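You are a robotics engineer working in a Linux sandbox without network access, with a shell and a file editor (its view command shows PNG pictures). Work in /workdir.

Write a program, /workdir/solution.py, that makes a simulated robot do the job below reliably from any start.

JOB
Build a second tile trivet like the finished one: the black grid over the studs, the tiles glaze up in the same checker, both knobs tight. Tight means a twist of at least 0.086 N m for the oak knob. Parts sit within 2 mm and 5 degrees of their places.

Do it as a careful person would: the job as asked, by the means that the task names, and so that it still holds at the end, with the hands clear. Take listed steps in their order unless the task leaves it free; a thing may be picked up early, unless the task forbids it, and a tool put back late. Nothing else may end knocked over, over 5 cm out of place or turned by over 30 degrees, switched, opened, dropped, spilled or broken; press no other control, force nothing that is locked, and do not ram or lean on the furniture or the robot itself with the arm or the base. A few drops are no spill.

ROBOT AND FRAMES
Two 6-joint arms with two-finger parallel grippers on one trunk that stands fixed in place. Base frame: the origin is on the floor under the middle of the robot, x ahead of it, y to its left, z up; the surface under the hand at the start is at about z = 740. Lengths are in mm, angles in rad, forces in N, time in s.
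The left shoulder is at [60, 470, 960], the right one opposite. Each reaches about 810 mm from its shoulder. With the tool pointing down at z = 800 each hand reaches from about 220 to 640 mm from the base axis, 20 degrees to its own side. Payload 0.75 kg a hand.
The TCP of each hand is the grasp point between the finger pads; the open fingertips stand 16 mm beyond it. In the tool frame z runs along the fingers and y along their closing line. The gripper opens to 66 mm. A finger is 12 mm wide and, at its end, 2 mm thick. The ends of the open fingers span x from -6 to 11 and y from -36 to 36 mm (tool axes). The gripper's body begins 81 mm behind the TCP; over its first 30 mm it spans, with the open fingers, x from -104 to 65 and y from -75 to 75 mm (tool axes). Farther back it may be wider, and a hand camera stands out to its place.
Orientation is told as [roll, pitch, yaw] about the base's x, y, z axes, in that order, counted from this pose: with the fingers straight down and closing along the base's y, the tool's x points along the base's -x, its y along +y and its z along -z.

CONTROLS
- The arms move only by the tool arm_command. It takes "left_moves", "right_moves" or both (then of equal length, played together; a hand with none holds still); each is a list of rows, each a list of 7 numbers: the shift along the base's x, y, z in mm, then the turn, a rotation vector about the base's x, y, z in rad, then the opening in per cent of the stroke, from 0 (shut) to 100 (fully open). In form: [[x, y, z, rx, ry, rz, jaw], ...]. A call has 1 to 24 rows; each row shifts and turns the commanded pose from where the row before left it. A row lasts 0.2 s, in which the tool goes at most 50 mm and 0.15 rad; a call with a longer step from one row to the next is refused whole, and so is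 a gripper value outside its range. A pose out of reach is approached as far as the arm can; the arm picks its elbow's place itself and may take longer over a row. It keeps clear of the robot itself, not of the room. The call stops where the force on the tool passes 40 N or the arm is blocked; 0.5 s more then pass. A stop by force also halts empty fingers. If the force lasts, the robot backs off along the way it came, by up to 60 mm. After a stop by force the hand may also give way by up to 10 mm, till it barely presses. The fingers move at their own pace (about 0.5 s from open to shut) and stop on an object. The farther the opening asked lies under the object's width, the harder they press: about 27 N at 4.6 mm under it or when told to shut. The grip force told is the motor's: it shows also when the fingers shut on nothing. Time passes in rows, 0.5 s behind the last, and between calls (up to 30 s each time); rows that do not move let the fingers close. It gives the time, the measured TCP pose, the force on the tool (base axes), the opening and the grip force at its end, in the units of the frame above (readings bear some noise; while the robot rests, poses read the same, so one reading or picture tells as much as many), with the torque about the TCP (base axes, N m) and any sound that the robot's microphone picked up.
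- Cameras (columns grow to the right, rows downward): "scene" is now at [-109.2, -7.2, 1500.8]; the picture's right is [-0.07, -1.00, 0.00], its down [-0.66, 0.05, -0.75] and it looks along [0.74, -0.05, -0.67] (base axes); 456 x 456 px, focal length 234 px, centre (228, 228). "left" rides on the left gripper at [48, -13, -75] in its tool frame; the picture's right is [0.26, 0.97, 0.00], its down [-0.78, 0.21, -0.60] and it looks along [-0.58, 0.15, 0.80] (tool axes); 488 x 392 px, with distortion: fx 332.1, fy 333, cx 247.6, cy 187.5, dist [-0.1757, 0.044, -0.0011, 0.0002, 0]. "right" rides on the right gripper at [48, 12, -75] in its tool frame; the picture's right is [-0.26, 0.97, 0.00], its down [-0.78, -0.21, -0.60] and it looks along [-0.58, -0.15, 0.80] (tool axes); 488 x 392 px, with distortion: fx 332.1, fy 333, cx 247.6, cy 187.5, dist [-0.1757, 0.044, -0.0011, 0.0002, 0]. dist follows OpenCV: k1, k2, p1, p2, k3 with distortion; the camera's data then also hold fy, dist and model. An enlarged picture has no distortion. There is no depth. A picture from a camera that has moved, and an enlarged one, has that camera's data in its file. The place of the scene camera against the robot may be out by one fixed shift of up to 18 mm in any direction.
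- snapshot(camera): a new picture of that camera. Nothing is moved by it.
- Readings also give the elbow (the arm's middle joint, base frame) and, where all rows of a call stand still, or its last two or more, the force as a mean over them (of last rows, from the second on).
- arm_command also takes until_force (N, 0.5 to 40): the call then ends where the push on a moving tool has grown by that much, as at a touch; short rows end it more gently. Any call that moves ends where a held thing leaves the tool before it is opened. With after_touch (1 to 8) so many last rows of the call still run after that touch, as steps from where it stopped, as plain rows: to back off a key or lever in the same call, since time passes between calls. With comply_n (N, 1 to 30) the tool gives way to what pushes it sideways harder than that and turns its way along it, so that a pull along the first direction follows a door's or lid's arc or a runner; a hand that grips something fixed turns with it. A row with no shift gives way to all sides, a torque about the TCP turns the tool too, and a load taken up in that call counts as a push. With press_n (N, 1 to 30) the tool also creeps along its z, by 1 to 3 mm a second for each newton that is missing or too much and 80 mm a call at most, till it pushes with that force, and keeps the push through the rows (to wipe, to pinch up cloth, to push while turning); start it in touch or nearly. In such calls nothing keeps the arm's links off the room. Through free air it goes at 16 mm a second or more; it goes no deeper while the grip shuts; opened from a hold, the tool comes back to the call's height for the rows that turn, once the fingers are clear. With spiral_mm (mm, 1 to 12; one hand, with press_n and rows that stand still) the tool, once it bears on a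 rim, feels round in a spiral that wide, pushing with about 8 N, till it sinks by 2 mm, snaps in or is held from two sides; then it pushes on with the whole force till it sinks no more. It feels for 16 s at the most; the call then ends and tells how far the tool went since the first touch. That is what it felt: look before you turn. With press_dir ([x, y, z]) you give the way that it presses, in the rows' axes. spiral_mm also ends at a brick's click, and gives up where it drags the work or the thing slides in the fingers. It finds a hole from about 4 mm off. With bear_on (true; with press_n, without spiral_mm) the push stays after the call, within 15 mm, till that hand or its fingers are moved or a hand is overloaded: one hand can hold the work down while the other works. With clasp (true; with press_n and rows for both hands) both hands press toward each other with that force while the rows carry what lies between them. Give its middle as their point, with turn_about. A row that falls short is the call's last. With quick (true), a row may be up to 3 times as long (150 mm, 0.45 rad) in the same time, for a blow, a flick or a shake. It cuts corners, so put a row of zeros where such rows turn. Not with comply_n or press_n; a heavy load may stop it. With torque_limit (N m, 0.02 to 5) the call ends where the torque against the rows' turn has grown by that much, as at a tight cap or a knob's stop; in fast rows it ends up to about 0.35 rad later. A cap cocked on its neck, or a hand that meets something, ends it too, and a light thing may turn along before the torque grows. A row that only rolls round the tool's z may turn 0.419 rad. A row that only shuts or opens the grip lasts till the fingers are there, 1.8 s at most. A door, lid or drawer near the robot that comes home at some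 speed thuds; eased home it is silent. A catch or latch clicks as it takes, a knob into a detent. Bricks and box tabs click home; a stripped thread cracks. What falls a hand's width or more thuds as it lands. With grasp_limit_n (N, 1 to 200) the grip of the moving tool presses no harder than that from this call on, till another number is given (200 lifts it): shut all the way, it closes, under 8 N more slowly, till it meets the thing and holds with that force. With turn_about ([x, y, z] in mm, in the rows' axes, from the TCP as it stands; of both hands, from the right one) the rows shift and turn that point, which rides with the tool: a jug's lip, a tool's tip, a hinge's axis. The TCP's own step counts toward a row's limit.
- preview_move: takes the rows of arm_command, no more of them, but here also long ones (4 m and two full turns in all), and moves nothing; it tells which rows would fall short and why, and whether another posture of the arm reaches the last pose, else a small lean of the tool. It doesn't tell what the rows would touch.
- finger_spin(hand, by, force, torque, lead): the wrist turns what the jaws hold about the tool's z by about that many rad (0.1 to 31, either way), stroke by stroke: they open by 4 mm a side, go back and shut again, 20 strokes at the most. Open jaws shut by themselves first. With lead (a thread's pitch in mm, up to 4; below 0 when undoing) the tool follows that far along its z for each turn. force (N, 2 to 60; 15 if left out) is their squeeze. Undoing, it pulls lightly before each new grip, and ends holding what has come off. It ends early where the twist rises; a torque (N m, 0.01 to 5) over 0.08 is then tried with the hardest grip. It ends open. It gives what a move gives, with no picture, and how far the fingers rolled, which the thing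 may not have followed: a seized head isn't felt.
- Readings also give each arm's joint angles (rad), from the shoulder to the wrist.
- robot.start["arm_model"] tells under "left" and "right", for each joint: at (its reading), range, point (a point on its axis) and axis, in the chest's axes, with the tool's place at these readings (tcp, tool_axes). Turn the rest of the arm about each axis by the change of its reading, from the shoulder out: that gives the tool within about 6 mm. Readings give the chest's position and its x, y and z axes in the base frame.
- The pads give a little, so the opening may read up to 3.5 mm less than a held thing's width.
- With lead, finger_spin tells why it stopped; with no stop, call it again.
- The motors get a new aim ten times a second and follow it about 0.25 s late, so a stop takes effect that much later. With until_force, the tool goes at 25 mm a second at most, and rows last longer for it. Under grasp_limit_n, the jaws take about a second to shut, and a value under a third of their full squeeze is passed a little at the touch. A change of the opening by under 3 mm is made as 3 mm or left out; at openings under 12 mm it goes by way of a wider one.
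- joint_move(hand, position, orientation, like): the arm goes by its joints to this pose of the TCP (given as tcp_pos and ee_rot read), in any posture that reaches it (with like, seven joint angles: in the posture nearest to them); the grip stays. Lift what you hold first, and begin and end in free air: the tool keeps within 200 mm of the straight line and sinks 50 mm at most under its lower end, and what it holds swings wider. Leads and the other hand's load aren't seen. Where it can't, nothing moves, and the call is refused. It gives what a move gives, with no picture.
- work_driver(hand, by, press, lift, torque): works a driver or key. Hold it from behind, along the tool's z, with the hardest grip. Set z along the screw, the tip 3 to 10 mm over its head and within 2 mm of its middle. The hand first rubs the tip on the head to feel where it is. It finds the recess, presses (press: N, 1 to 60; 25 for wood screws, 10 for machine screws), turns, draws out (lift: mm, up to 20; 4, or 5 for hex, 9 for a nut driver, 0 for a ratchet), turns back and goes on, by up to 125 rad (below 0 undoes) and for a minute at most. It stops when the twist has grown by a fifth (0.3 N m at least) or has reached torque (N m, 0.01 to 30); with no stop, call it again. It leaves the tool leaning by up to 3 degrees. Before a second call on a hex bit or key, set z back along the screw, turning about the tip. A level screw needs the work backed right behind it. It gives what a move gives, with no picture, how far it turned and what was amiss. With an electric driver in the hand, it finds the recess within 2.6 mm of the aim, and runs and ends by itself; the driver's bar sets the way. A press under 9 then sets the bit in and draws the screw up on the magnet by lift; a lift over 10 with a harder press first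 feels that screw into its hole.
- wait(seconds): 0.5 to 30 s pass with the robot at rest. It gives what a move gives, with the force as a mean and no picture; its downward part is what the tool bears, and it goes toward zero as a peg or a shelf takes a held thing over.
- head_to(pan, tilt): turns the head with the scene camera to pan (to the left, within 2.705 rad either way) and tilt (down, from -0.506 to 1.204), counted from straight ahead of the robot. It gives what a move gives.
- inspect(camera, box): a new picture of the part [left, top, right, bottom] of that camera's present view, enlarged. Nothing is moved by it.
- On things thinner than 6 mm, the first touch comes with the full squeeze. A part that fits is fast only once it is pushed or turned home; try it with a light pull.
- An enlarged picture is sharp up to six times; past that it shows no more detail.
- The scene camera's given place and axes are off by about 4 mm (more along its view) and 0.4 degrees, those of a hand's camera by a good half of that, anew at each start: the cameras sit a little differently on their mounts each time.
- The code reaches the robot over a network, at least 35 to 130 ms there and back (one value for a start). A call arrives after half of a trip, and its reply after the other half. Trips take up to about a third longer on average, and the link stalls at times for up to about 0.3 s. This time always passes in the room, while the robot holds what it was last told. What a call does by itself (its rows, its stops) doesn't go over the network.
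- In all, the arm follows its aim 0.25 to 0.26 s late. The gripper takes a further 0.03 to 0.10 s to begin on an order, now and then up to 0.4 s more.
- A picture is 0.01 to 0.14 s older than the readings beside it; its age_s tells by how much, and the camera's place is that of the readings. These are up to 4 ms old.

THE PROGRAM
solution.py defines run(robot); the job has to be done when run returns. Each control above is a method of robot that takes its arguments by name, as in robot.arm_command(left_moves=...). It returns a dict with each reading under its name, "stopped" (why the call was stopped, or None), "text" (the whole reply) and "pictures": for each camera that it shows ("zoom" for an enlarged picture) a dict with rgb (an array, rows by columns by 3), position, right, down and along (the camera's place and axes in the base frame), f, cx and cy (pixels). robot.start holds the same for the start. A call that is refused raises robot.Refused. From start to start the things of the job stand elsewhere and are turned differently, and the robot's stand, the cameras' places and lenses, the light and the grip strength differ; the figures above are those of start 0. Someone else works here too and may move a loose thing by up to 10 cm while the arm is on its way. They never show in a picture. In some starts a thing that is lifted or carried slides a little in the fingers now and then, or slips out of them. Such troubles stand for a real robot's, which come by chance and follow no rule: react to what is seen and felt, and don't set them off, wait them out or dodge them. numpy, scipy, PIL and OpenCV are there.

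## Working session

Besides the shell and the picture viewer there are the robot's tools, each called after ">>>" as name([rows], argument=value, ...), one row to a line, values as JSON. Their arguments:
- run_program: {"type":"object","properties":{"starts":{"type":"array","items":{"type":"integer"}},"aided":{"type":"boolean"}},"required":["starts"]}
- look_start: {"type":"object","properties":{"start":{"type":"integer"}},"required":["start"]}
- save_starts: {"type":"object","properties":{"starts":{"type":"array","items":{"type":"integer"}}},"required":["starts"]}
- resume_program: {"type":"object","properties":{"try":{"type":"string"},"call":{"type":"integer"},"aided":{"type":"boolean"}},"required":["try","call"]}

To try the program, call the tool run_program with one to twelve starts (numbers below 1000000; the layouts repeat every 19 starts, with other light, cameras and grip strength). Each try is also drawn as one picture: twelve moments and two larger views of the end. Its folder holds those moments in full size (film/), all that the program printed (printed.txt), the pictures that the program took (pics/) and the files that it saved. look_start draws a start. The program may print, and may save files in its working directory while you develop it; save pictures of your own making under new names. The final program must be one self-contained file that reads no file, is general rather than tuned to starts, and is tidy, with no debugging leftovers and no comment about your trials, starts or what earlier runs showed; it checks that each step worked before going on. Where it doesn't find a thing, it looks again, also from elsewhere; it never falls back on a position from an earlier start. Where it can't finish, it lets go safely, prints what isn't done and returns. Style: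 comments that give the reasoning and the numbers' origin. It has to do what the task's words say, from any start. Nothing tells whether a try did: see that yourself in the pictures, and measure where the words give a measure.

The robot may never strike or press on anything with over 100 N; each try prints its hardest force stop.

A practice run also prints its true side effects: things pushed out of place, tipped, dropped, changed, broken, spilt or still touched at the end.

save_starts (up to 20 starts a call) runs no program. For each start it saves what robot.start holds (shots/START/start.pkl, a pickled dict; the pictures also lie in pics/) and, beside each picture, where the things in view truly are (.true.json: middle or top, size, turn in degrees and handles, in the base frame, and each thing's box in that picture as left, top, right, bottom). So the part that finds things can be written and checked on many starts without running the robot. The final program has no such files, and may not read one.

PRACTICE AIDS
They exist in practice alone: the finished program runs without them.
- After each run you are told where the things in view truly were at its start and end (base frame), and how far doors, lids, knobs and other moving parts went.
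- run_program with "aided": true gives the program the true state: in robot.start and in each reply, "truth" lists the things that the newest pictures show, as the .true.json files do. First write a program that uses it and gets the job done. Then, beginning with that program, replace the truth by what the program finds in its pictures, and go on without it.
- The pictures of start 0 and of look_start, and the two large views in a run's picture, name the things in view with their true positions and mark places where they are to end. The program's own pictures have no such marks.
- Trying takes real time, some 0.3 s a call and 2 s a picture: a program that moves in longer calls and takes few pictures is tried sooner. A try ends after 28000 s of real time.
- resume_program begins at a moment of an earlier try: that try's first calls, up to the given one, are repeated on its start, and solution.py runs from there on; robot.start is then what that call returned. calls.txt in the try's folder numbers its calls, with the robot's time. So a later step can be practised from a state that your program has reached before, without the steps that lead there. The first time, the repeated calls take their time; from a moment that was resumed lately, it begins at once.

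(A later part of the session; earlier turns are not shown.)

View /workdir/v/a.png

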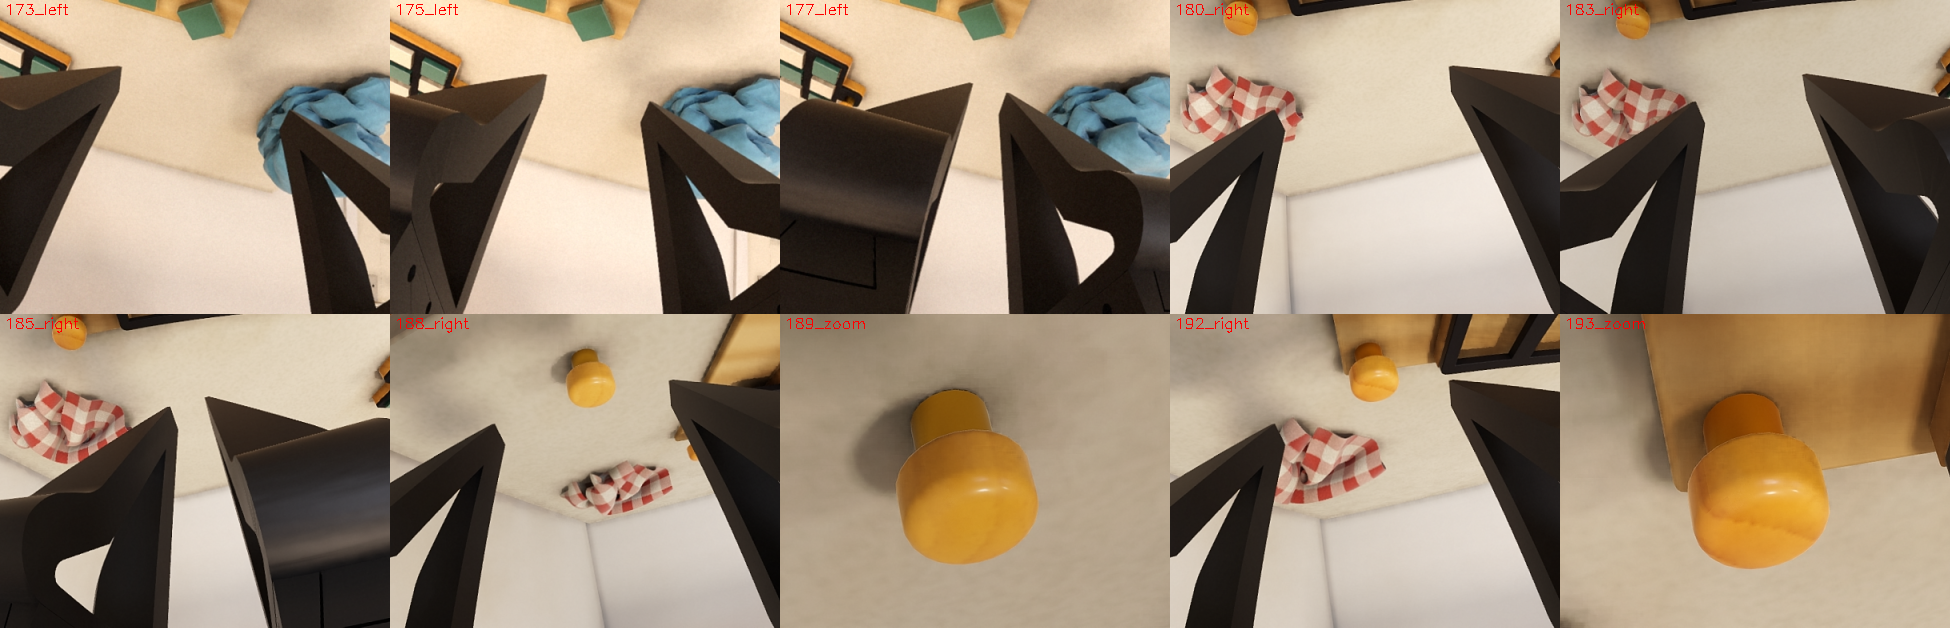

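```bash
cd /workdir && ls && ls dev runs && cat dev/a_geom.py && cat dev/e5.py
```

```text
dev
m1.py
m2.py
m3.py
m4.py
m5.py
m6.py
m7.py
mont.py
pics
reach.py
runs
shots
solution.py
start0
tools_list.py
v
dev:
a_geom.py
base.py
e1.py
e2.py
e3.py
e4.py
e5.py
kin.py
vis0.py

runs:
002_start7
003_start18
004_start18
005_start18
006_start18
006_start37
007_start10
008_start0
008_start10
008_start14
008_start15
008_start17
008_start2
008_start3
008_start5
008_start56
008_start6
008_start7
008_start9
009_start15
import cv2
import numpy as np
from scipy.spatial.transform import Rotation

# ---------------------------------------------------------------- geometry
# Poses are 4x4 matrices in mm; a twist is [shift, rotation vector].

UP = np.array([0.0, 0.0, 1.0])
FINGERS_DOWN = np.diag([-1.0, 1.0, -1.0])   # the tool's axes at roll = pitch = yaw = 0


def rot(vector):
    return Rotation.from_rotvec(vector).as_matrix()


def rotvec(matrix):
    return Rotation.from_matrix(matrix).as_rotvec()


def pose(position=(0, 0, 0), axes=None):
    T = np.eye(4)
    T[:3, 3] = position
    if axes is not None:
        T[:3, :3] = axes
    return T


def flat_pose(x, y, z, yaw):
    return pose((x, y, z), rot(UP * yaw))


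def inv(T):
    return pose(-T[:3, :3].T @ T[:3, 3], T[:3, :3].T)


def apply(T, points):
    return np.asarray(points, float) @ T[:3, :3].T + T[:3, 3]


def nudged(T, twist):
    """T shifted, and turned about its own origin, by a twist in the outer axes."""
    return pose(T[:3, 3] + twist[:3], rot(twist[3:]) @ T[:3, :3])


def raised(T, height):
    return pose(T[:3, 3] + UP * height, T[:3, :3])


def twist_between(A, B):
    """The twist that nudges A into B."""
    return np.r_[B[:3, 3] - A[:3, 3], rotvec(B[:3, :3] @ A[:3, :3].T)]


def yaw_of(T):
    return np.arctan2(T[1, 0], T[0, 0])


def tilt_of(T):
    return np.arccos(np.clip(T[2, 2], -1, 1))


def wrap(angle, period=2 * np.pi):
    return (angle + period / 2) % period - period / 2


def norm(v):
    return np.linalg.norm(v, axis=-1)


def unit(v):
    return v / np.maximum(norm(v), 1e-9)[..., None]


def skew(v):
    return np.cross(np.eye(3), v)


def square_up(axes):
    """The rotation nearest to axes that were told with few decimals."""
    u, _, vt = np.linalg.svd(axes)
    return u @ vt


import pickle
JOINTS=[0,1,3,4,5,6]
class Arm:
    def __init__(s,robot,h):
        s.robot=robot; s.h=h; st=robot.start; m=st['arm_model'][h]; c=np.array(st['chest position'])
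        s.at=np.array(m['at'])[JOINTS]; s.pt=np.array(m['point'])[JOINTS]+c; s.ax=unit(np.array(m['axis'])[JOINTS])
        s.home=pose(np.array(m['tcp'])+c,square_up(np.array(m['tool_axes']).T)); s.jaw=100
        s.read(st); s.u=s.q.copy()
        s.band=np.array([[0,-11,-4,0,0,0],[3,10,10,5,6,5]]).T/1000.
        s.cov=np.tile(np.diag([8.,3.])**2*1e-6,(6,1,1))
    def fk(s,q):
        T=np.eye(4);A=[];P=[]
        for a,p,d in zip(s.ax,s.pt,q-s.at):
            A.append(T[:3,:3]@a);P.append(apply(T,p)); r=rot(a*d); T=T@pose(p-r@p,r)
        T=T@s.home; A=np.array(A)
        return T,np.vstack([np.cross(A,T[:3,3]-P).T,A.T])
    def ik(s,T,q):
        q=np.array(q,float)
        for _ in range(40):
            A,J=s.fk(q); d=np.linalg.solve(J,twist_between(A,T)); q+=d*min(1,.3/max(abs(d).max(),1e-12))
            if abs(d).max()<1e-6: return q
        raise Exception('ik')
    def read(s,r):
        s.last=r; h=s.h
        s.T=pose(r[h+'_tcp_pos'],Rotation.from_euler('xyz',r[h+'_ee_rot']).as_matrix()@FINGERS_DOWN)
        s.q=s.ik(s.T,np.array(r[h+'_joint angles'])[JOINTS])
    def jm(s,T):
        s.read(s.robot.joint_move(hand=s.h,position=T[:3,3].tolist(),orientation=Rotation.from_matrix(T[:3,:3]@FINGERS_DOWN).as_euler('xyz').tolist()))
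        s.u=s.ik(T,s.q)
    def move(s,T,step=40,relax=False,hold=0):
        tw=twist_between(s.T,T); n=int(np.ceil(max(norm(tw[:3])/step,norm(tw[3:])/.11,1)))
        q=s.q; us=[]; sg=np.zeros(6)
        for k in range(1,n+1):
            qn=s.ik(nudged(s.T,tw*k/n),q); d=qn-q; sg=np.where(abs(d)>(0.0007 if n==1 else 0.0002),np.sign(d),sg)
            off=s.band[:,0]+sg*s.band[:,1]
            if k==1: us.append(q+off)
            us.append(qn+off); q=qn
        uend=us[-1]; us+=[uend]*hold
        if relax: us+=[uend]*2+[q+s.band[:,0]]
        Ts=[s.fk(u)[0] for u in [s.u]+us]; rows=[twist_between(a,b).tolist()+[s.jaw] for a,b in zip(Ts,Ts[1:])]
        q0=s.q
        for i in range(0,len(rows),24): r=s.robot.arm_command(**{s.h+'_moves':rows[i:i+24]})
        s.read(r); s.u=us[-1]
        far=min(1,norm(s.q-q0)/.5)
        for i in range(6):
            s.cov[i]+=np.diag([.3**2+far*5**2,.1**2+far*1.5**2])*1e-6
            if sg[i]:
                H=np.array([1,sg[i]]); K=s.cov[i]@H/(H@s.cov[i]@H+1e-6); s.band[i]+=K*(q[i]-s.q[i]); s.cov[i]-=np.outer(K,H@s.cov[i])
        s.info=(sg,1000*(q-s.q))
        return twist_between(T,s.T)
def tool(p,yaw=0,tilt=0): return pose(p,rot(UP*yaw)@rot([0,-tilt,0])@FINGERS_DOWN)
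def run(robot):
    np.set_printoptions(suppress=True,linewidth=200); rng=np.random.default_rng(1); log=[]
    A={h:Arm(robot,h) for h in('left','right')}
    A['right'].jm(tool([300,-450,1000])); a=A['left']; a.jm(tool([350,400,950]))
    for relax,hold in((False,0),(False,2),(True,0)):
      for P,yaw,tilt in(([400,300,820],0,0),([380,20,820],-1.57,.3)):
        E=[]
        e=a.move(tool(P,yaw,tilt)); print('long',e[:3].round(1),a.info)
        for i in range(7):
            T=tool(P+rng.uniform(-4,4,3),yaw+rng.uniform(-.02,.02),tilt); es=[]
            for k in range(3): e=a.move(T,relax=relax,hold=hold); es.append(np.r_[e[:3],np.degrees(norm(e[3:]))]); log.append(dict(tag='c',mode=(relax,hold),k=k,e=e,info=a.info,band=a.band.copy()))
            E.append(es)
        T0=a.T; a.read(robot.wait(seconds=2))
        print(relax,hold,P,'rms',np.sqrt((np.array(E)**2).mean(0)).round(2).tolist(),'creep',twist_between(T0,a.T)[:3].round(1),'band',(a.band.T*1000).round(1).tolist())
    def snap(h,tag,box=None):
        q=robot.snapshot(camera=h) if box is None else robot.inspect(camera=h,box=box)
        log.append(dict(tag=tag,h=h,pic=list(q['pictures'].values())[0],T=A[h].T,w=A[h].last[h+'_width']))
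    for h,y in(('left',1),('right',-1)):
        a=A[h]; T=tool([480,y*330,950],0,.5); a.move(T)
        for j in(100,60,20):
            a.jaw=j; a.move(T,hold=4); snap(h,'f')
        a.jaw=100
    a=A['right']; k=[t for t in robot.start['truth'] if 'knob' in t['name']]
    for t in k:
        X=np.array(t['centre']); T=tool(X+[0,0,75],0,.6); T[0,3]-=55; T[1,3]-=0
        if T[0,3]<300: continue
        a.move(raised(T,50)); a.move(T); snap('right','k')
        p=log[-1]['pic']; d=X-p['position']; u=p['cx']+332*(d@p['right'])/(d@p['along']); v=p['cy']+332*(d@p['down'])/(d@p['along'])
        u=np.clip(u,82,400);v=np.clip(v,66,320); snap('right','kz',[int(u-81),int(v-65),int(u+81),int(v+65)])
    pickle.dump(log,open('log.pkl','wb'))
```

```bash
cd /workdir && cat dev/vis0.py && cat dev/base.py && cat mont.py
```

```text
import numpy as np, cv2, pickle
from scipy.spatial.transform import Rotation as Rot
from scipy.optimize import least_squares
from scipy.ndimage import map_coordinates
def rv(v): return Rot.from_rotvec(v).as_matrix()
def lg(R): return Rot.from_matrix(R).as_rotvec()
def Rz(a): return rv([0,0,a])
class View:
    def __init__(s,p):
        s.rgb=p['rgb']; s.f=p['f']; s.fy=p.get('fy',p['f']); s.cx=p['cx']-.5; s.cy=p['cy']-.5
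        s.dist=p.get('dist'); R=np.array([p['right'],p['down'],p['along']]).T
        u,_,vt=np.linalg.svd(R); s.R=u@vt; s.p=np.array(p['position'],float)
        s.img=cv2.GaussianBlur(s.rgb.astype(np.float32),(0,0),0.7)
    def pix(s,Xc):
        x=Xc[...,0]/Xc[...,2]; y=Xc[...,1]/Xc[...,2]
        if s.dist is not None:
            k1,k2,p1,p2,k3=s.dist; r=x*x+y*y; g=1+r*(k1+r*(k2+r*k3))
            x,y=x*g+2*p1*x*y+p2*(r+2*x*x), y*g+p1*(r+2*y*y)+2*p2*x*y
        return np.stack([s.cx+s.f*x,s.cy+s.fy*y],-1)
    def sample(s,uv):
        return cv2.remap(s.img,uv[...,0].astype(np.float32),uv[...,1].astype(np.float32),cv2.INTER_CUBIC,borderMode=cv2.BORDER_REPLICATE)
def seg(a,b,n):
    a=np.array(a,float);b=np.array(b,float);t=(np.arange(n)+.5)/n
    d=(b-a)/np.linalg.norm(b-a)
    return a+t[:,None]*(b-a),np.tile([d[1],-d[0]],(n,1))
def grid_model(pitch,pk,W,Wx,L,tw,hx,hr):
    S=[]
    for i in(-1,0,1):
        for j in(-1,0,1):
            c=np.array([i*pitch,j*pitch]);h=pk/2;m=h-3
            for k in range(4):
                R=Rz(k*np.pi/2)[:2,:2]; S.append(seg(c+R@[h,m],c+R@[h,-m],10))
    for k in(0,2):
        R=Rz(k*np.pi/2)[:2,:2]
        S.append(seg(R@[Wx/2-8,W/2],R@[-Wx/2+8,W/2],30))
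        S.append(seg(R@[Wx/2,tw/2+5],R@[Wx/2,W/2-8],10));S.append(seg(R@[Wx/2,-W/2+8],R@[Wx/2,-tw/2-5],10))
        S.append(seg(R@[L/2,-10],R@[L/2,10],8))
        S.append(seg(R@[L/2-14,tw/2],R@[Wx/2+5,tw/2],8));S.append(seg(R@[Wx/2+5,-tw/2],R@[L/2-14,-tw/2],8))
    return np.vstack([a for a,b in S]),np.vstack([b for a,b in S])
def sil(P,N,C,z0,z1):
    vis=((C[:2]-P)*N).sum(1)>0
    return np.c_[P,np.where(vis,z0,z1)],np.c_[N,np.zeros(len(N))]
def find(v,R,t,X,N,rad,feat):
    uv=v.pix(X@R.T+t); T=np.cross(N,[0,0,1.]); d=v.pix((X+.1*T)@R.T+t)-uv; d/=np.linalg.norm(d,axis=1)[:,None]
    n=np.c_[d[:,1],-d[:,0]]; n*=np.sign(((v.pix((X+.1*N)@R.T+t)-uv)*n).sum(1))[:,None]
    o=np.arange(-rad,rad+.01,.5)
    pr=feat(sum(v.sample(uv[:,None]+o[None,:,None]*n[:,None]+k*d[:,None]) for k in(-1,0,1))/3)
    g=pr[:,2:]-pr[:,:-2]; k=np.clip(g.argmax(1),1,g.shape[1]-2); i=np.arange(len(k))
    a,b,c=g[i,k-1],g[i,k],g[i,k+1]; off=o[k+1]+.25*(a-c)/np.minimum(a-2*b+c,-1e-6)
    H,W=v.rgb.shape[:2]; ok=(uv[:,0]>4)&(uv[:,0]<W-4)&(uv[:,1]>4)&(uv[:,1]<H-4)&(abs(off)<rad-1)
    return uv+off[:,None]*n,n,b*ok
def fit(v,R,t,fn,feat,rads,thr=5):
    for rad in rads:
        X,N=fn(-R.T@t); q,n,g=find(v,R,t,X,N,rad,feat); ok=g>thr
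        def res(x): return ((v.pix(X[ok]@(R@rv(x[:3]/100)).T+t+x[3:])-q[ok])*n[ok]).sum(1)
        r=least_squares(res,np.zeros(6),loss='cauchy',f_scale=rad/8)
        R=R@rv(r.x[:3]/100); t=t+r.x[3:]
    return R,t,q,n,ok,r.fun
def draw(v,R,t,X,sc=1,im=None,col=(255,0,255)):
    if im is None: im=cv2.resize(v.rgb,None,fx=sc,fy=sc,interpolation=cv2.INTER_CUBIC)
    for u in (v.pix(X@R.T+t)+.5)*sc-.5:
        if abs(u).max()<5000: cv2.circle(im,(int(u[0]*16),int(u[1]*16)),12,col,-1,cv2.LINE_AA,4)
    return im
import numpy as np, cv2, pickle
from scipy.spatial.transform import Rotation as Rot
R0=np.diag([-1.,1,-1])
def rpy(r,p,y): return Rot.from_euler('xyz',[r,p,y]).as_matrix()@R0
def rv(v): return Rot.from_rotvec(v).as_matrix()
def lg(R): return Rot.from_matrix(R).as_rotvec()
def proj(p,X):
    d=np.array(X)-p['position']
    z=d@p['along']
    return p['cx']+p['f']*(d@p['right'])/z, p['cy']+p['f']*(d@p['down'])/z
class B:
    def __init__(s,robot):
        s.r=robot; s.last=robot.start; s.log=[]
        s.cmd={h:s.pose(h) for h in('left','right')}; s.jaw={'left':100,'right':100}
    def pose(s,h): return np.array(s.last[h+'_tcp_pos']),rpy(*s.last[h+'_ee_rot'])
    def go(s,h,p,R=None,jaw=None,step=45,**k):
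        p0,Ra=s.cmd[h]; p=np.array(p,float); R=Ra if R is None else R
        if jaw is not None: s.jaw[h]=jaw
        w=lg(R@Ra.T); n=max(1,int(np.ceil(max(np.linalg.norm(p-p0)/step,np.linalg.norm(w)/0.14))))
        row=list((p-p0)/n)+list(w/n)+[s.jaw[h]]
        while n>0:
            s.last=s.r.arm_command(**{h+'_moves':[row]*min(n,24)},**k); n-=24
        s.cmd[h]=(p,R)
        return s.last
    def show(s,h,tag=''):
        p,R=s.pose(h); l=s.last
        print(tag,h,'t',l['clock'],'pos',p,'err',np.round(p-s.cmd[h][0],1),'rerr',np.round(np.degrees(lg(R@s.cmd[h][1].T)),2),'F',l[h+'_ft_force'],'M',l[h+'_moment'],'w',l[h+'_width'],l[h+'_gripper_force'],l['stopped'] or '')
    def snap(s,cam,tag,box=None):
        q=s.r.snapshot(camera=cam) if box is None else s.r.inspect(camera=cam,box=[int(b) for b in box])
        p=list(q['pictures'].values())[0]
        s.log.append(dict(tag=tag,cam=cam,pic=p,read={k:v for k,v in s.last.items() if k not in('pictures','text','truth','arm_model')},truth=q.get('truth')))
        return p
    def save(s): pickle.dump(s.log,open('log.pkl','wb'))
import sys,cv2,numpy as np,os
# usage: mont.py out cols scale files...
out,cols,sc=sys.argv[1],int(sys.argv[2]),float(sys.argv[3])
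ims=[]
for f in sys.argv[4:]:
    im=cv2.imread(f)
    if sc!=1: im=cv2.resize(im,None,fx=sc,fy=sc,interpolation=cv2.INTER_AREA if sc<1 else cv2.INTER_CUBIC)
    cv2.putText(im,os.path.basename(f)[:-4],(4,14),0,0.5,(0,0,255),1)
    ims.append(im)
H=max(i.shape[0] for i in ims);W=max(i.shape[1] for i in ims)
ims=[cv2.copyMakeBorder(i,0,H-i.shape[0],0,W-i.shape[1],0) for i in ims]
while len(ims)%cols: ims.append(ims[0]*0)
cv2.imwrite(out,np.vstack([np.hstack(ims[i:i+cols]) for i in range(0,len(ims),cols)]))
```

View /workdir/start0/pics/000_scene.png

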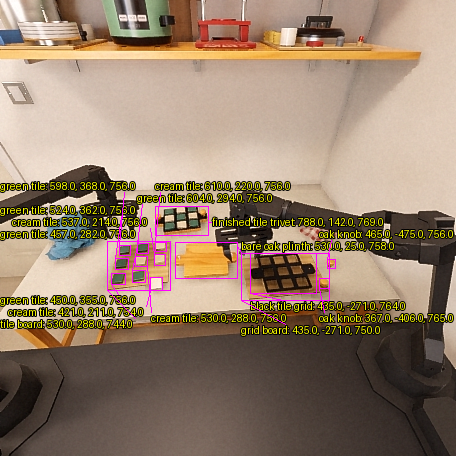

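```bash
cd /workdir && cat > dump.py <<'E'
import pickle,sys,cv2,os,numpy as np
run=sys.argv[1]; out=sys.argv[2]; os.makedirs(out,exist_ok=True)
L=pickle.load(open(run+'/log.pkl','rb'))
for i,e in enumerate(L):
    if 'pic' in e:
        cv2.imwrite(f"{out}/{i:03d}_{e['tag'].replace(' ','')}_{e.get('cam',e.get('h',''))}.png",e['pic']['rgb'][...,::-1])
E
rm -rf v/d*; python3 dump.py runs/008_start0 v/d0; python3 dump.py runs/009_start15 v/d15; python3 dump.py runs/005_start18 v/d18; ls v/d0 v/d15 v/d18; python3 mont.py v/a.png 4 0.9 v/d0/*; python3 mont.py v/b.png 4 0.9 v/d15/*
```

```text
v/d0:
003_s_scene.png
004_wide_scene.png
005_wide_scene.png
006_wide_scene.png
007_plinth_scene.png
008_grid_scene.png
009_tileboard_scene.png
012_plinth_left.png
015_plinth_left.png
018_tile_left.png
021_tile_left.png
024_tile_left.png
027_tile_left.png
031_plinth_right.png
034_grid_right.png
037_grid_right.png
040_knob_right.png
043_knob_right.png

v/d15:
126_f_left.png
127_f_left.png
128_f_left.png
129_f_right.png
130_f_right.png
131_f_right.png
132_k_right.png
133_kz_right.png
134_k_right.png
135_kz_right.png

v/d18:
000_s_scene.png
001_z_scene.png
002_z_scene.png
003_z_scene.png
004_g_right.png
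005_gz_right.png
006_g_right.png
007_gz_right.png
008_g_right.png
009_gz_right.png
010_g_right.png
011_gz_right.png
012_g_right.png
013_gz_right.png
014_t_left.png
015_tz_left.png
016_s_scene.png
017_z_scene.png
018_z_scene.png
```

View /workdir/v/a.png

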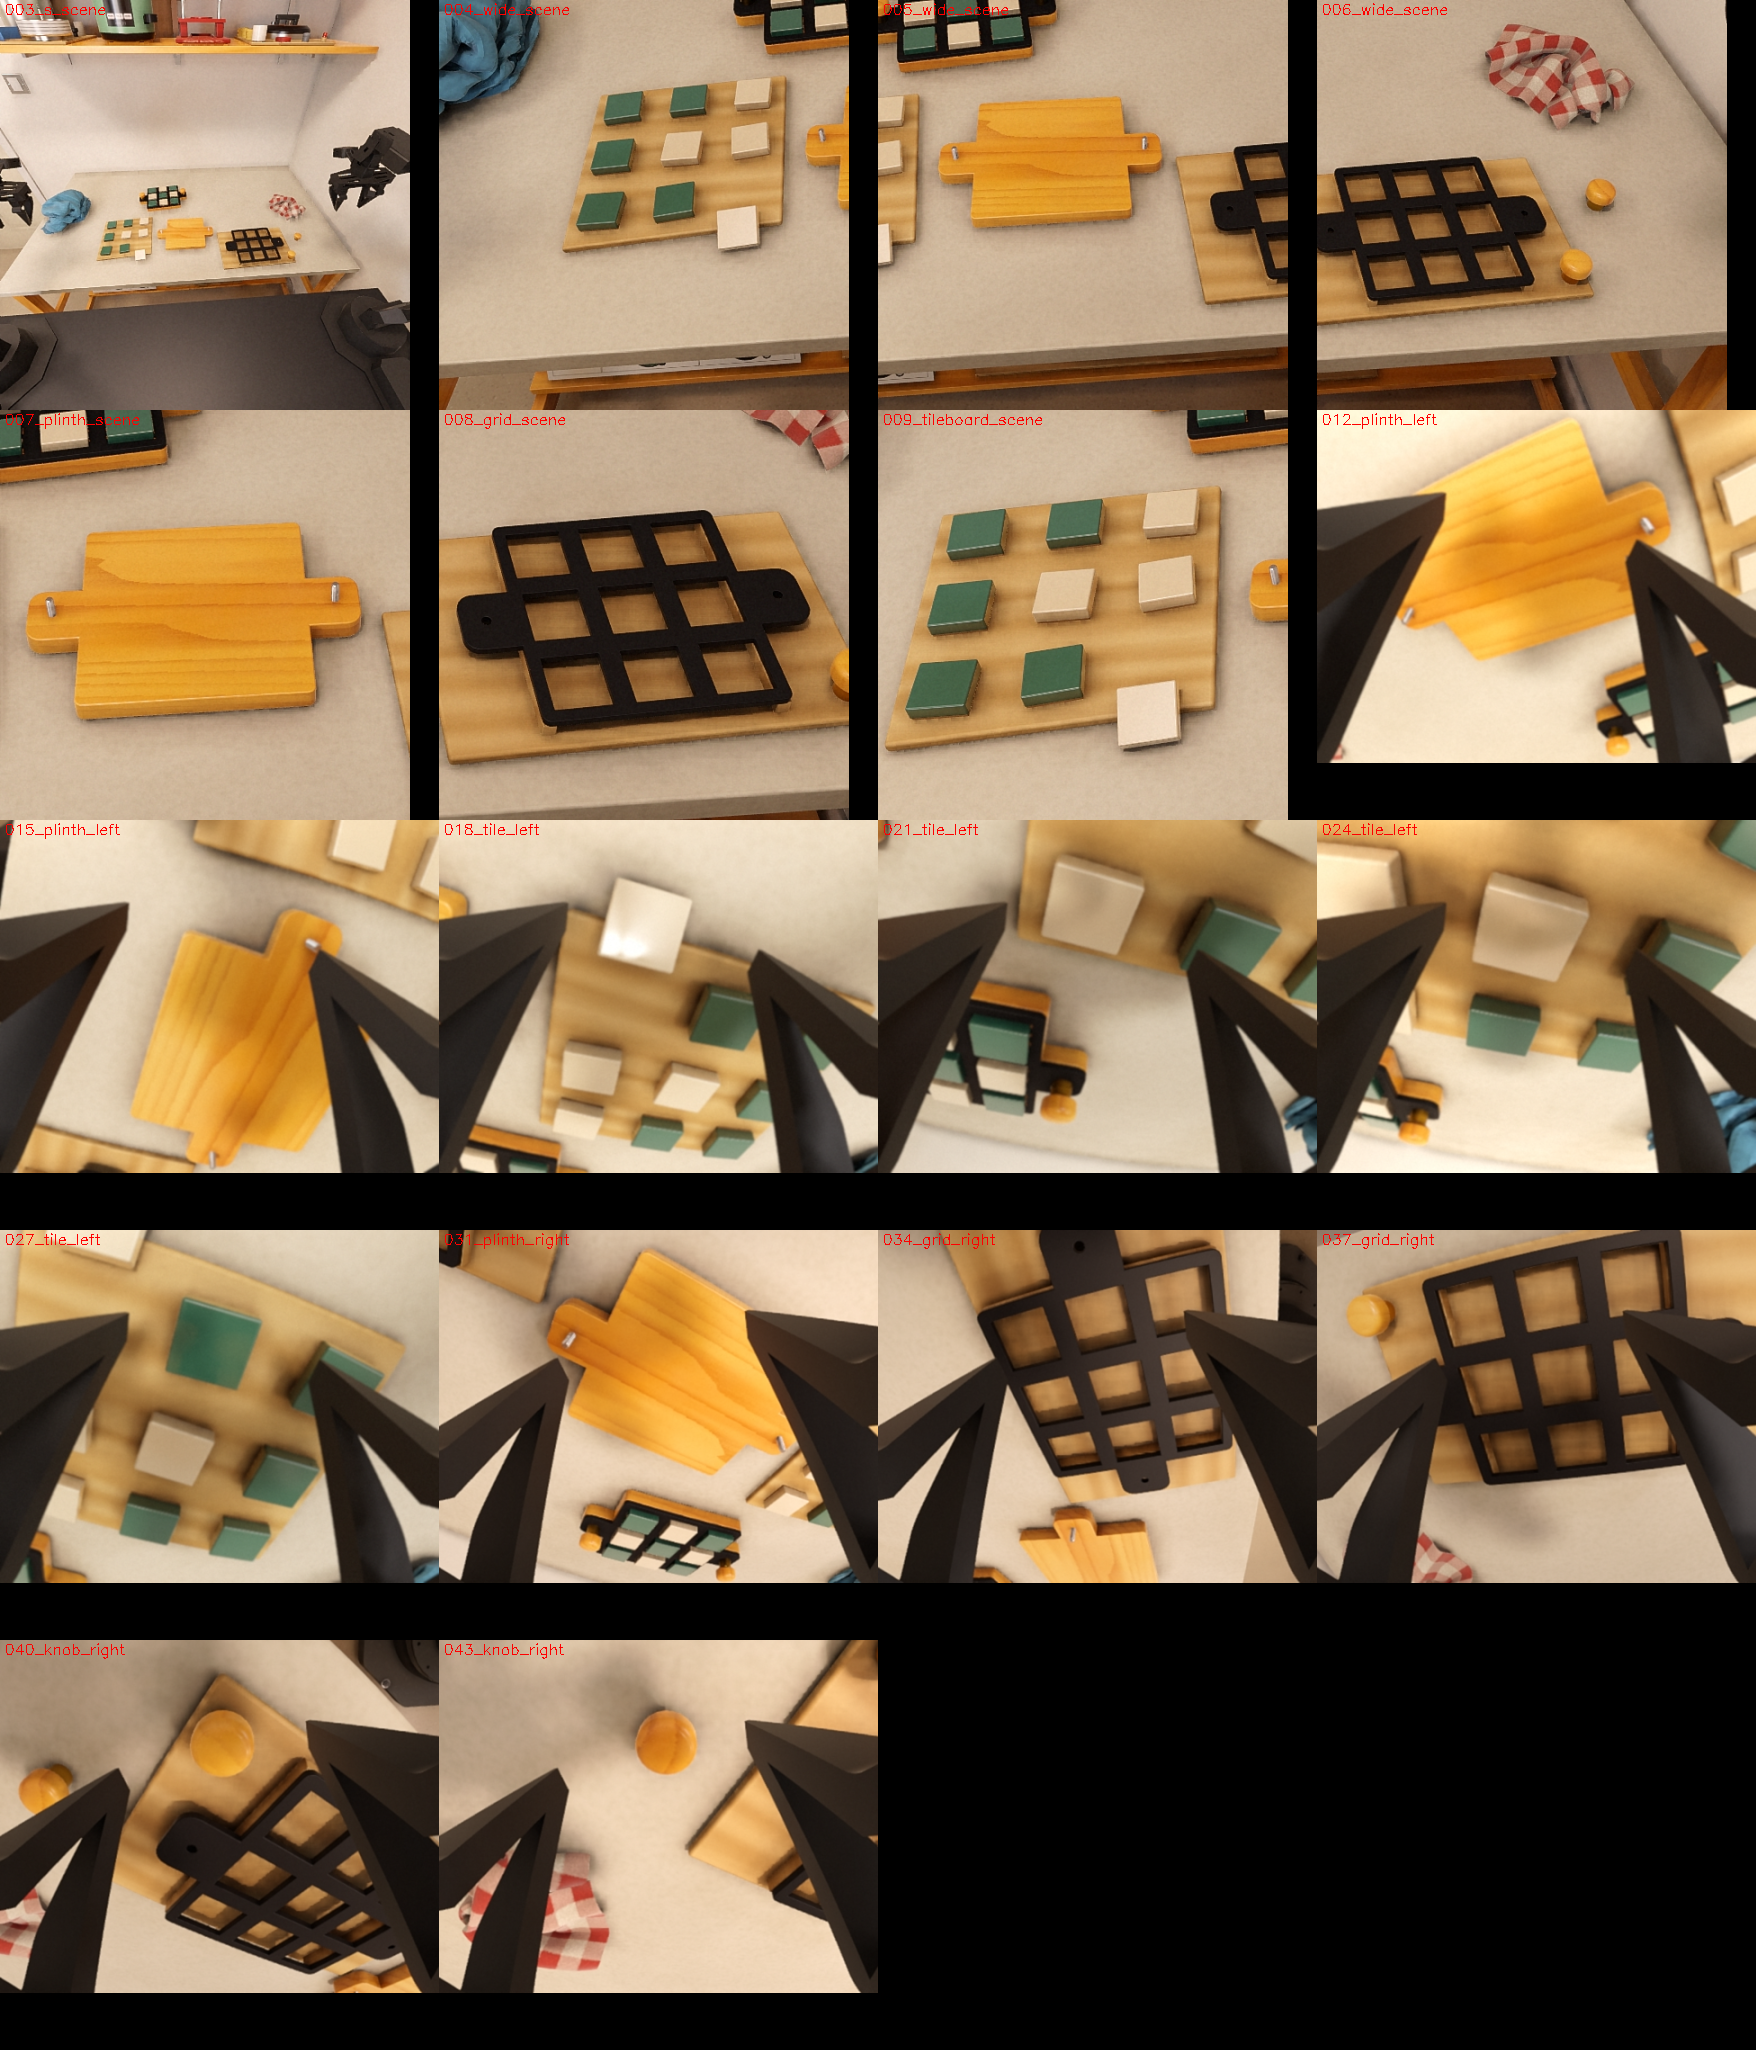

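View /workdir/v/b.png

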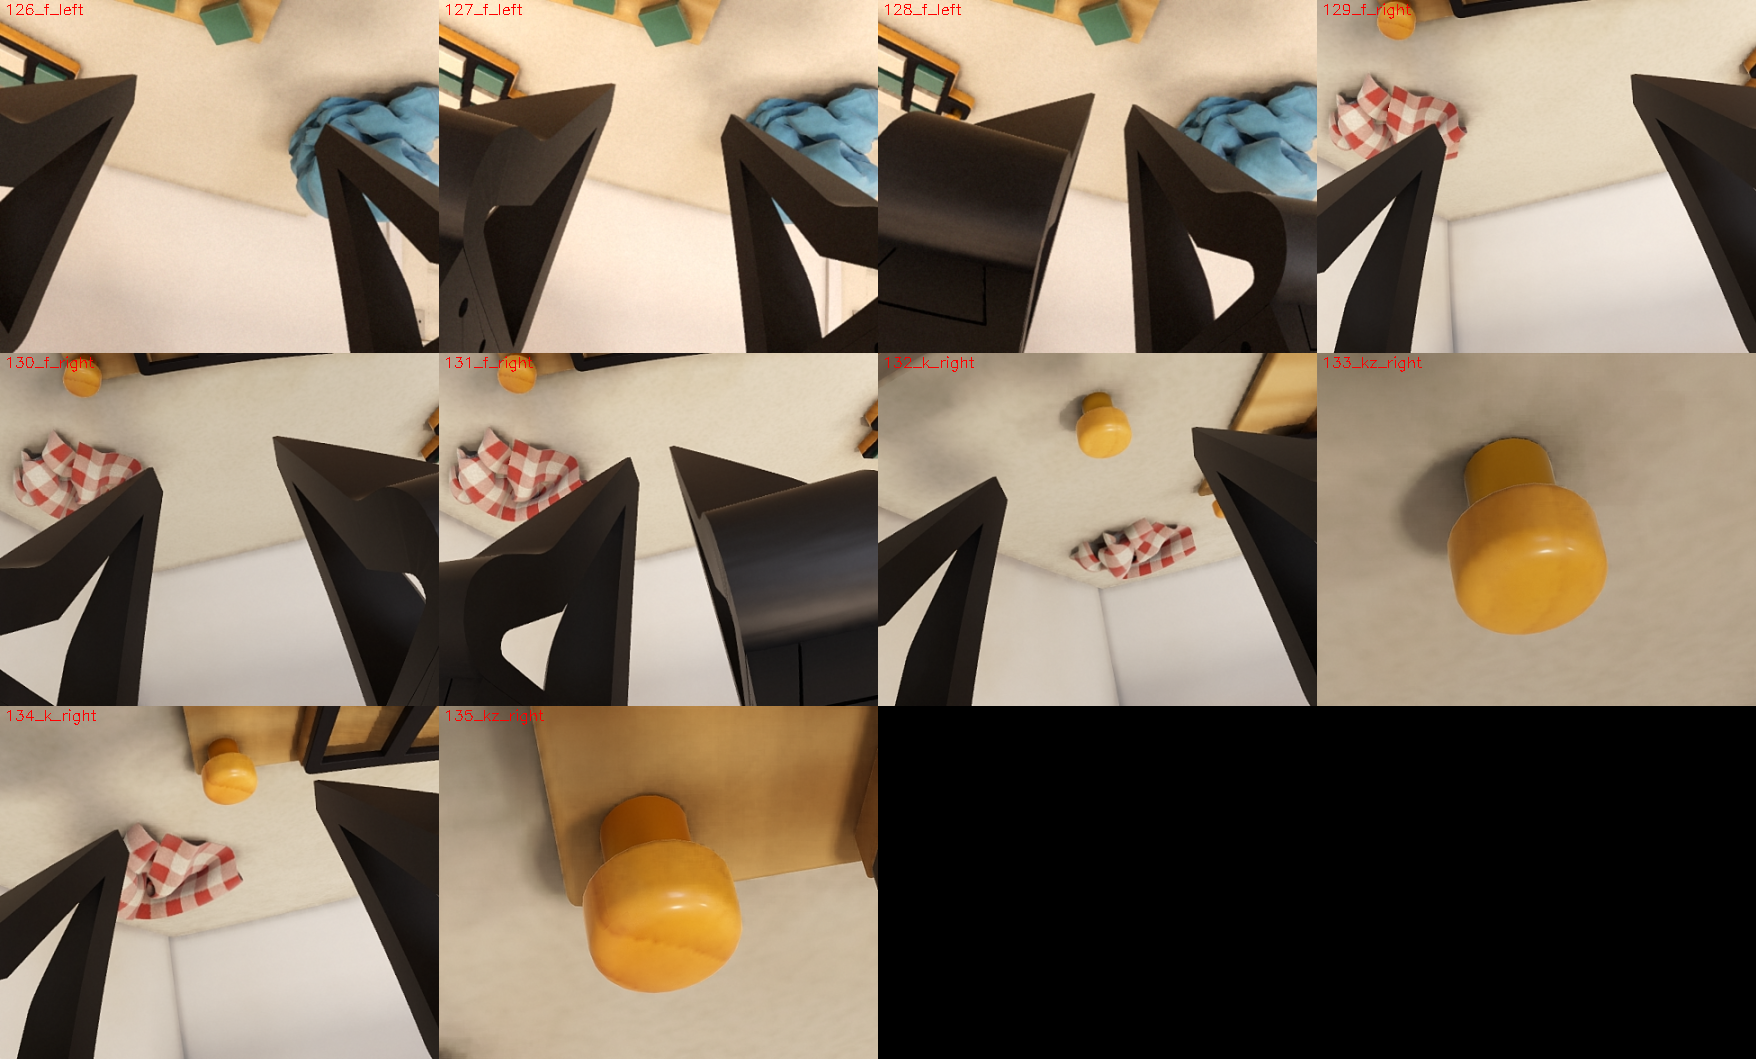

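```bash
cd /workdir && cat > m8.py <<'E'
import pickle,numpy as np,glob,json
L=pickle.load(open('runs/008_start0/log.pkl','rb'))
for e in L:
    if 'pic' in e and e['cam']=='scene':
        p=e['pic']; print(e['tag'],p['position'],p['along'],p['right'],p['f'],p['cx'],p['cy'],[k for k in p if k not in('rgb',)] if e['tag']=='s' else '')
st=pickle.load(open('shots/0/start.pkl','rb'))
print(st['arm_model']['left']['range']); print(st['arm_model']['right']['range'])
for s in range(19):
    st=pickle.load(open(f'shots/{s}/start.pkl','rb'))
    T=json.load(open(glob.glob(f'shots/{s}/pics/*scene.true.json')[0]))
    T=T if isinstance(T,list) else T.get('things',T)
    g=lambda n:[t for t in T if n in t['name']]
    f=lambda t:(tuple(int(v) for v in t['centre']),t.get('yaw'))
    print(s,'f',round(st['pictures']['scene']['f']),st['head pan, tilt'],np.round(st['pictures']['scene']['position']),'pl',f(g('plinth')[0]),'tb',f(g('tile board')[0]),'gb',f(g('grid board')[0]),'odd',[(t['name'][:5],t['centre'][2],t['tilt']) for t in g(' tile')+g('knob') if t['name'] in('green tile','cream tile','oak knob') and (t.get('tilt',0)>2 or (t['name']!='oak knob' and t['centre'][2]!=756))])
E
python3 m8.py
```

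```text
s [-109.2   -7.2 1500.8] [ 0.7434 -0.0549 -0.6666] [-0.0737 -0.9973  0.    ] 234.5 228.0 228.0 ['position', 'right', 'down', 'along', 'f', 'cx', 'cy', 'age_s']
wide [-109.2   -7.2 1500.8] [ 0.7434 -0.0549 -0.6666] [-0.0737 -0.9973  0.    ] 937.9 620.0 32.0 
wide [-109.2   -7.2 1500.8] [ 0.7434 -0.0549 -0.6666] [-0.0737 -0.9973  0.    ] 937.9 280.0 52.0 
wide [-109.2   -7.2 1500.8] [ 0.7434 -0.0549 -0.6666] [-0.0737 -0.9973  0.    ] 937.9 -96.0 76.0 
plinth [-109.2   -7.2 1500.8] [ 0.7434 -0.0549 -0.6666] [-0.0737 -0.9973  0.    ] 1406.9 348.0 42.0 
grid [-109.2   -7.2 1500.8] [ 0.7434 -0.0549 -0.6666] [-0.0737 -0.9973  0.    ] 1406.9 -114.0 -36.0 
tile board [-109.2   -7.2 1500.8] [ 0.7434 -0.0549 -0.6666] [-0.0737 -0.9973  0.    ] 1406.9 732.0 6.0 
[[-3.05433, 3.05433], [-1.81514, 1.22173], [0.0, 0.0], [0.03491, 3.10669], [-3.05433, 3.05433], [-1.8326, 2.19911], [-3.05433, 3.05433]]
[[-3.05433, 3.05433], [-1.81514, 1.22173], [0.0, 0.0], [0.03491, 3.10669], [-3.05433, 3.05433], [-1.8326, 2.19911], [-3.05433, 3.05433]]
0 f 234 [-0.073, 0.73] [-109.   -7. 1501.] pl ((530, 25, 758), -90.0) tb ((530, 288, 744), -85.0) gb ((435, -271, 750), -88.0) odd [('cream', 754.0, 23)]
1 f 187 [-0.127, 0.885] [-119.  -11. 1486.] pl ((480, 20, 758), -98.0) tb ((500, 305, 744), -90.0) gb ((476, -300, 750), -89.0) odd []
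2 f 201 [-0.154, 1.0] [-128.  -12. 1477.] pl ((494, -73, 758), -89.0) tb ((454, 189, 744), -88.0) gb ((385, -376, 750), -89.0) odd [('cream', 755.0, 22)]
3 f 181 [-0.131, 1.005] [-128.  -10. 1476.] pl ((432, -78, 758), 135.0) tb ((440, 198, 744), -90.0) gb ((419, -399, 750), -92.0) odd []
4 f 171 [-0.073, 1.035] [-130.   -6. 1474.] pl ((473, -17, 758), -38.0) tb ((466, 263, 744), -88.0) gb ((433, -329, 750), -90.0) odd []
5 f 190 [-0.089, 1.1] [-136.   -6. 1469.] pl ((428, 23, 758), 162.0) tb ((445, 298, 744), -86.0) gb ((418, -280, 750), -90.0) odd [('cream', 755.0, 19), ('cream', 753.0, 20)]
6 f 196 [-0.093, 1.094] [-135.   -7. 1469.] pl ((427, 39, 758), 147.0) tb ((450, 305, 744), -90.0) gb ((416, -273, 750), -94.0) odd [('cream', 753.0, 14)]
7 f 235 [0.03, 1.066] [-132.    2. 1471.] pl ((457, 83, 758), -173.0) tb ((445, 358, 744), -88.0) gb ((396, -237, 750), -87.0) odd [('cream', 753.0, 17)]
8 f 227 [0.003, 0.819] [-114.    0. 1492.] pl ((446, 62, 758), 9.0) tb ((476, 349, 744), -81.0) gb ((421, -251, 750), -89.0) odd []
9 f 231 [0.026, 1.007] [-128.    2. 1476.] pl ((484, 72, 758), -86.0) tb ((455, 356, 744), -94.0) gb ((386, -225, 750), -89.0) odd [('cream', 747.0, 0)]
10 f 194 [-0.028, 1.08] [-134.   -2. 1470.] pl ((470, 74, 758), -2.0) tb ((454, 355, 744), -96.0) gb ((416, -195, 750), -87.0) odd [('cream', 754.0, 17), ('cream', 755.0, 20)]
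11 f 215 [0.054, 0.808] [-114.    5. 1493.] pl ((450, 78, 758), -93.0) tb ((465, 361, 744), -96.0) gb ((408, -225, 750), -95.0) odd []
12 f 185 [0.024, 0.798] [-113.    2. 1494.] pl ((488, 83, 758), -13.0) tb ((496, 357, 744), -95.0) gb ((446, -226, 750), -94.0) odd []
13 f 181 [0.005, 0.859] [-117.    0. 1489.] pl ((437, 59, 758), 166.0) tb ((450, 355, 744), -90.0) gb ((415, -240, 750), -90.0) odd []
14 f 186 [-0.009, 0.99] [-1.260e+02 -1.000e+00  1.478e+03] pl ((438, 15, 758), 11.0) tb ((446, 311, 744), -99.0) gb ((415, -290, 750), -90.0) odd [('cream', 754.0, 16)]
15 f 191 [-0.084, 0.731] [-109.   -8. 1501.] pl ((472, 25, 758), 0.0) tb ((500, 255, 744), -90.0) gb ((483, -294, 750), -102.0) odd []
16 f 172 [0.065, 0.899] [-120.    6. 1485.] pl ((437, 62, 758), -15.0) tb ((458, 344, 744), -91.0) gb ((419, -247, 750), -79.0) odd []
17 f 222 [-0.192, 1.002] [-128.  -15. 1476.] pl ((532, -66, 758), -86.0) tb ((519, 197, 744), -94.0) gb ((429, -387, 750), -92.0) odd []
18 f 202 [-0.099, 1.042] [-131.   -8. 1473.] pl ((393, 19, 758), -86.0) tb ((400, 305, 744), -90.0) gb ((376, -298, 750), -93.0) odd [('oak k', 756.0, 169)]
```

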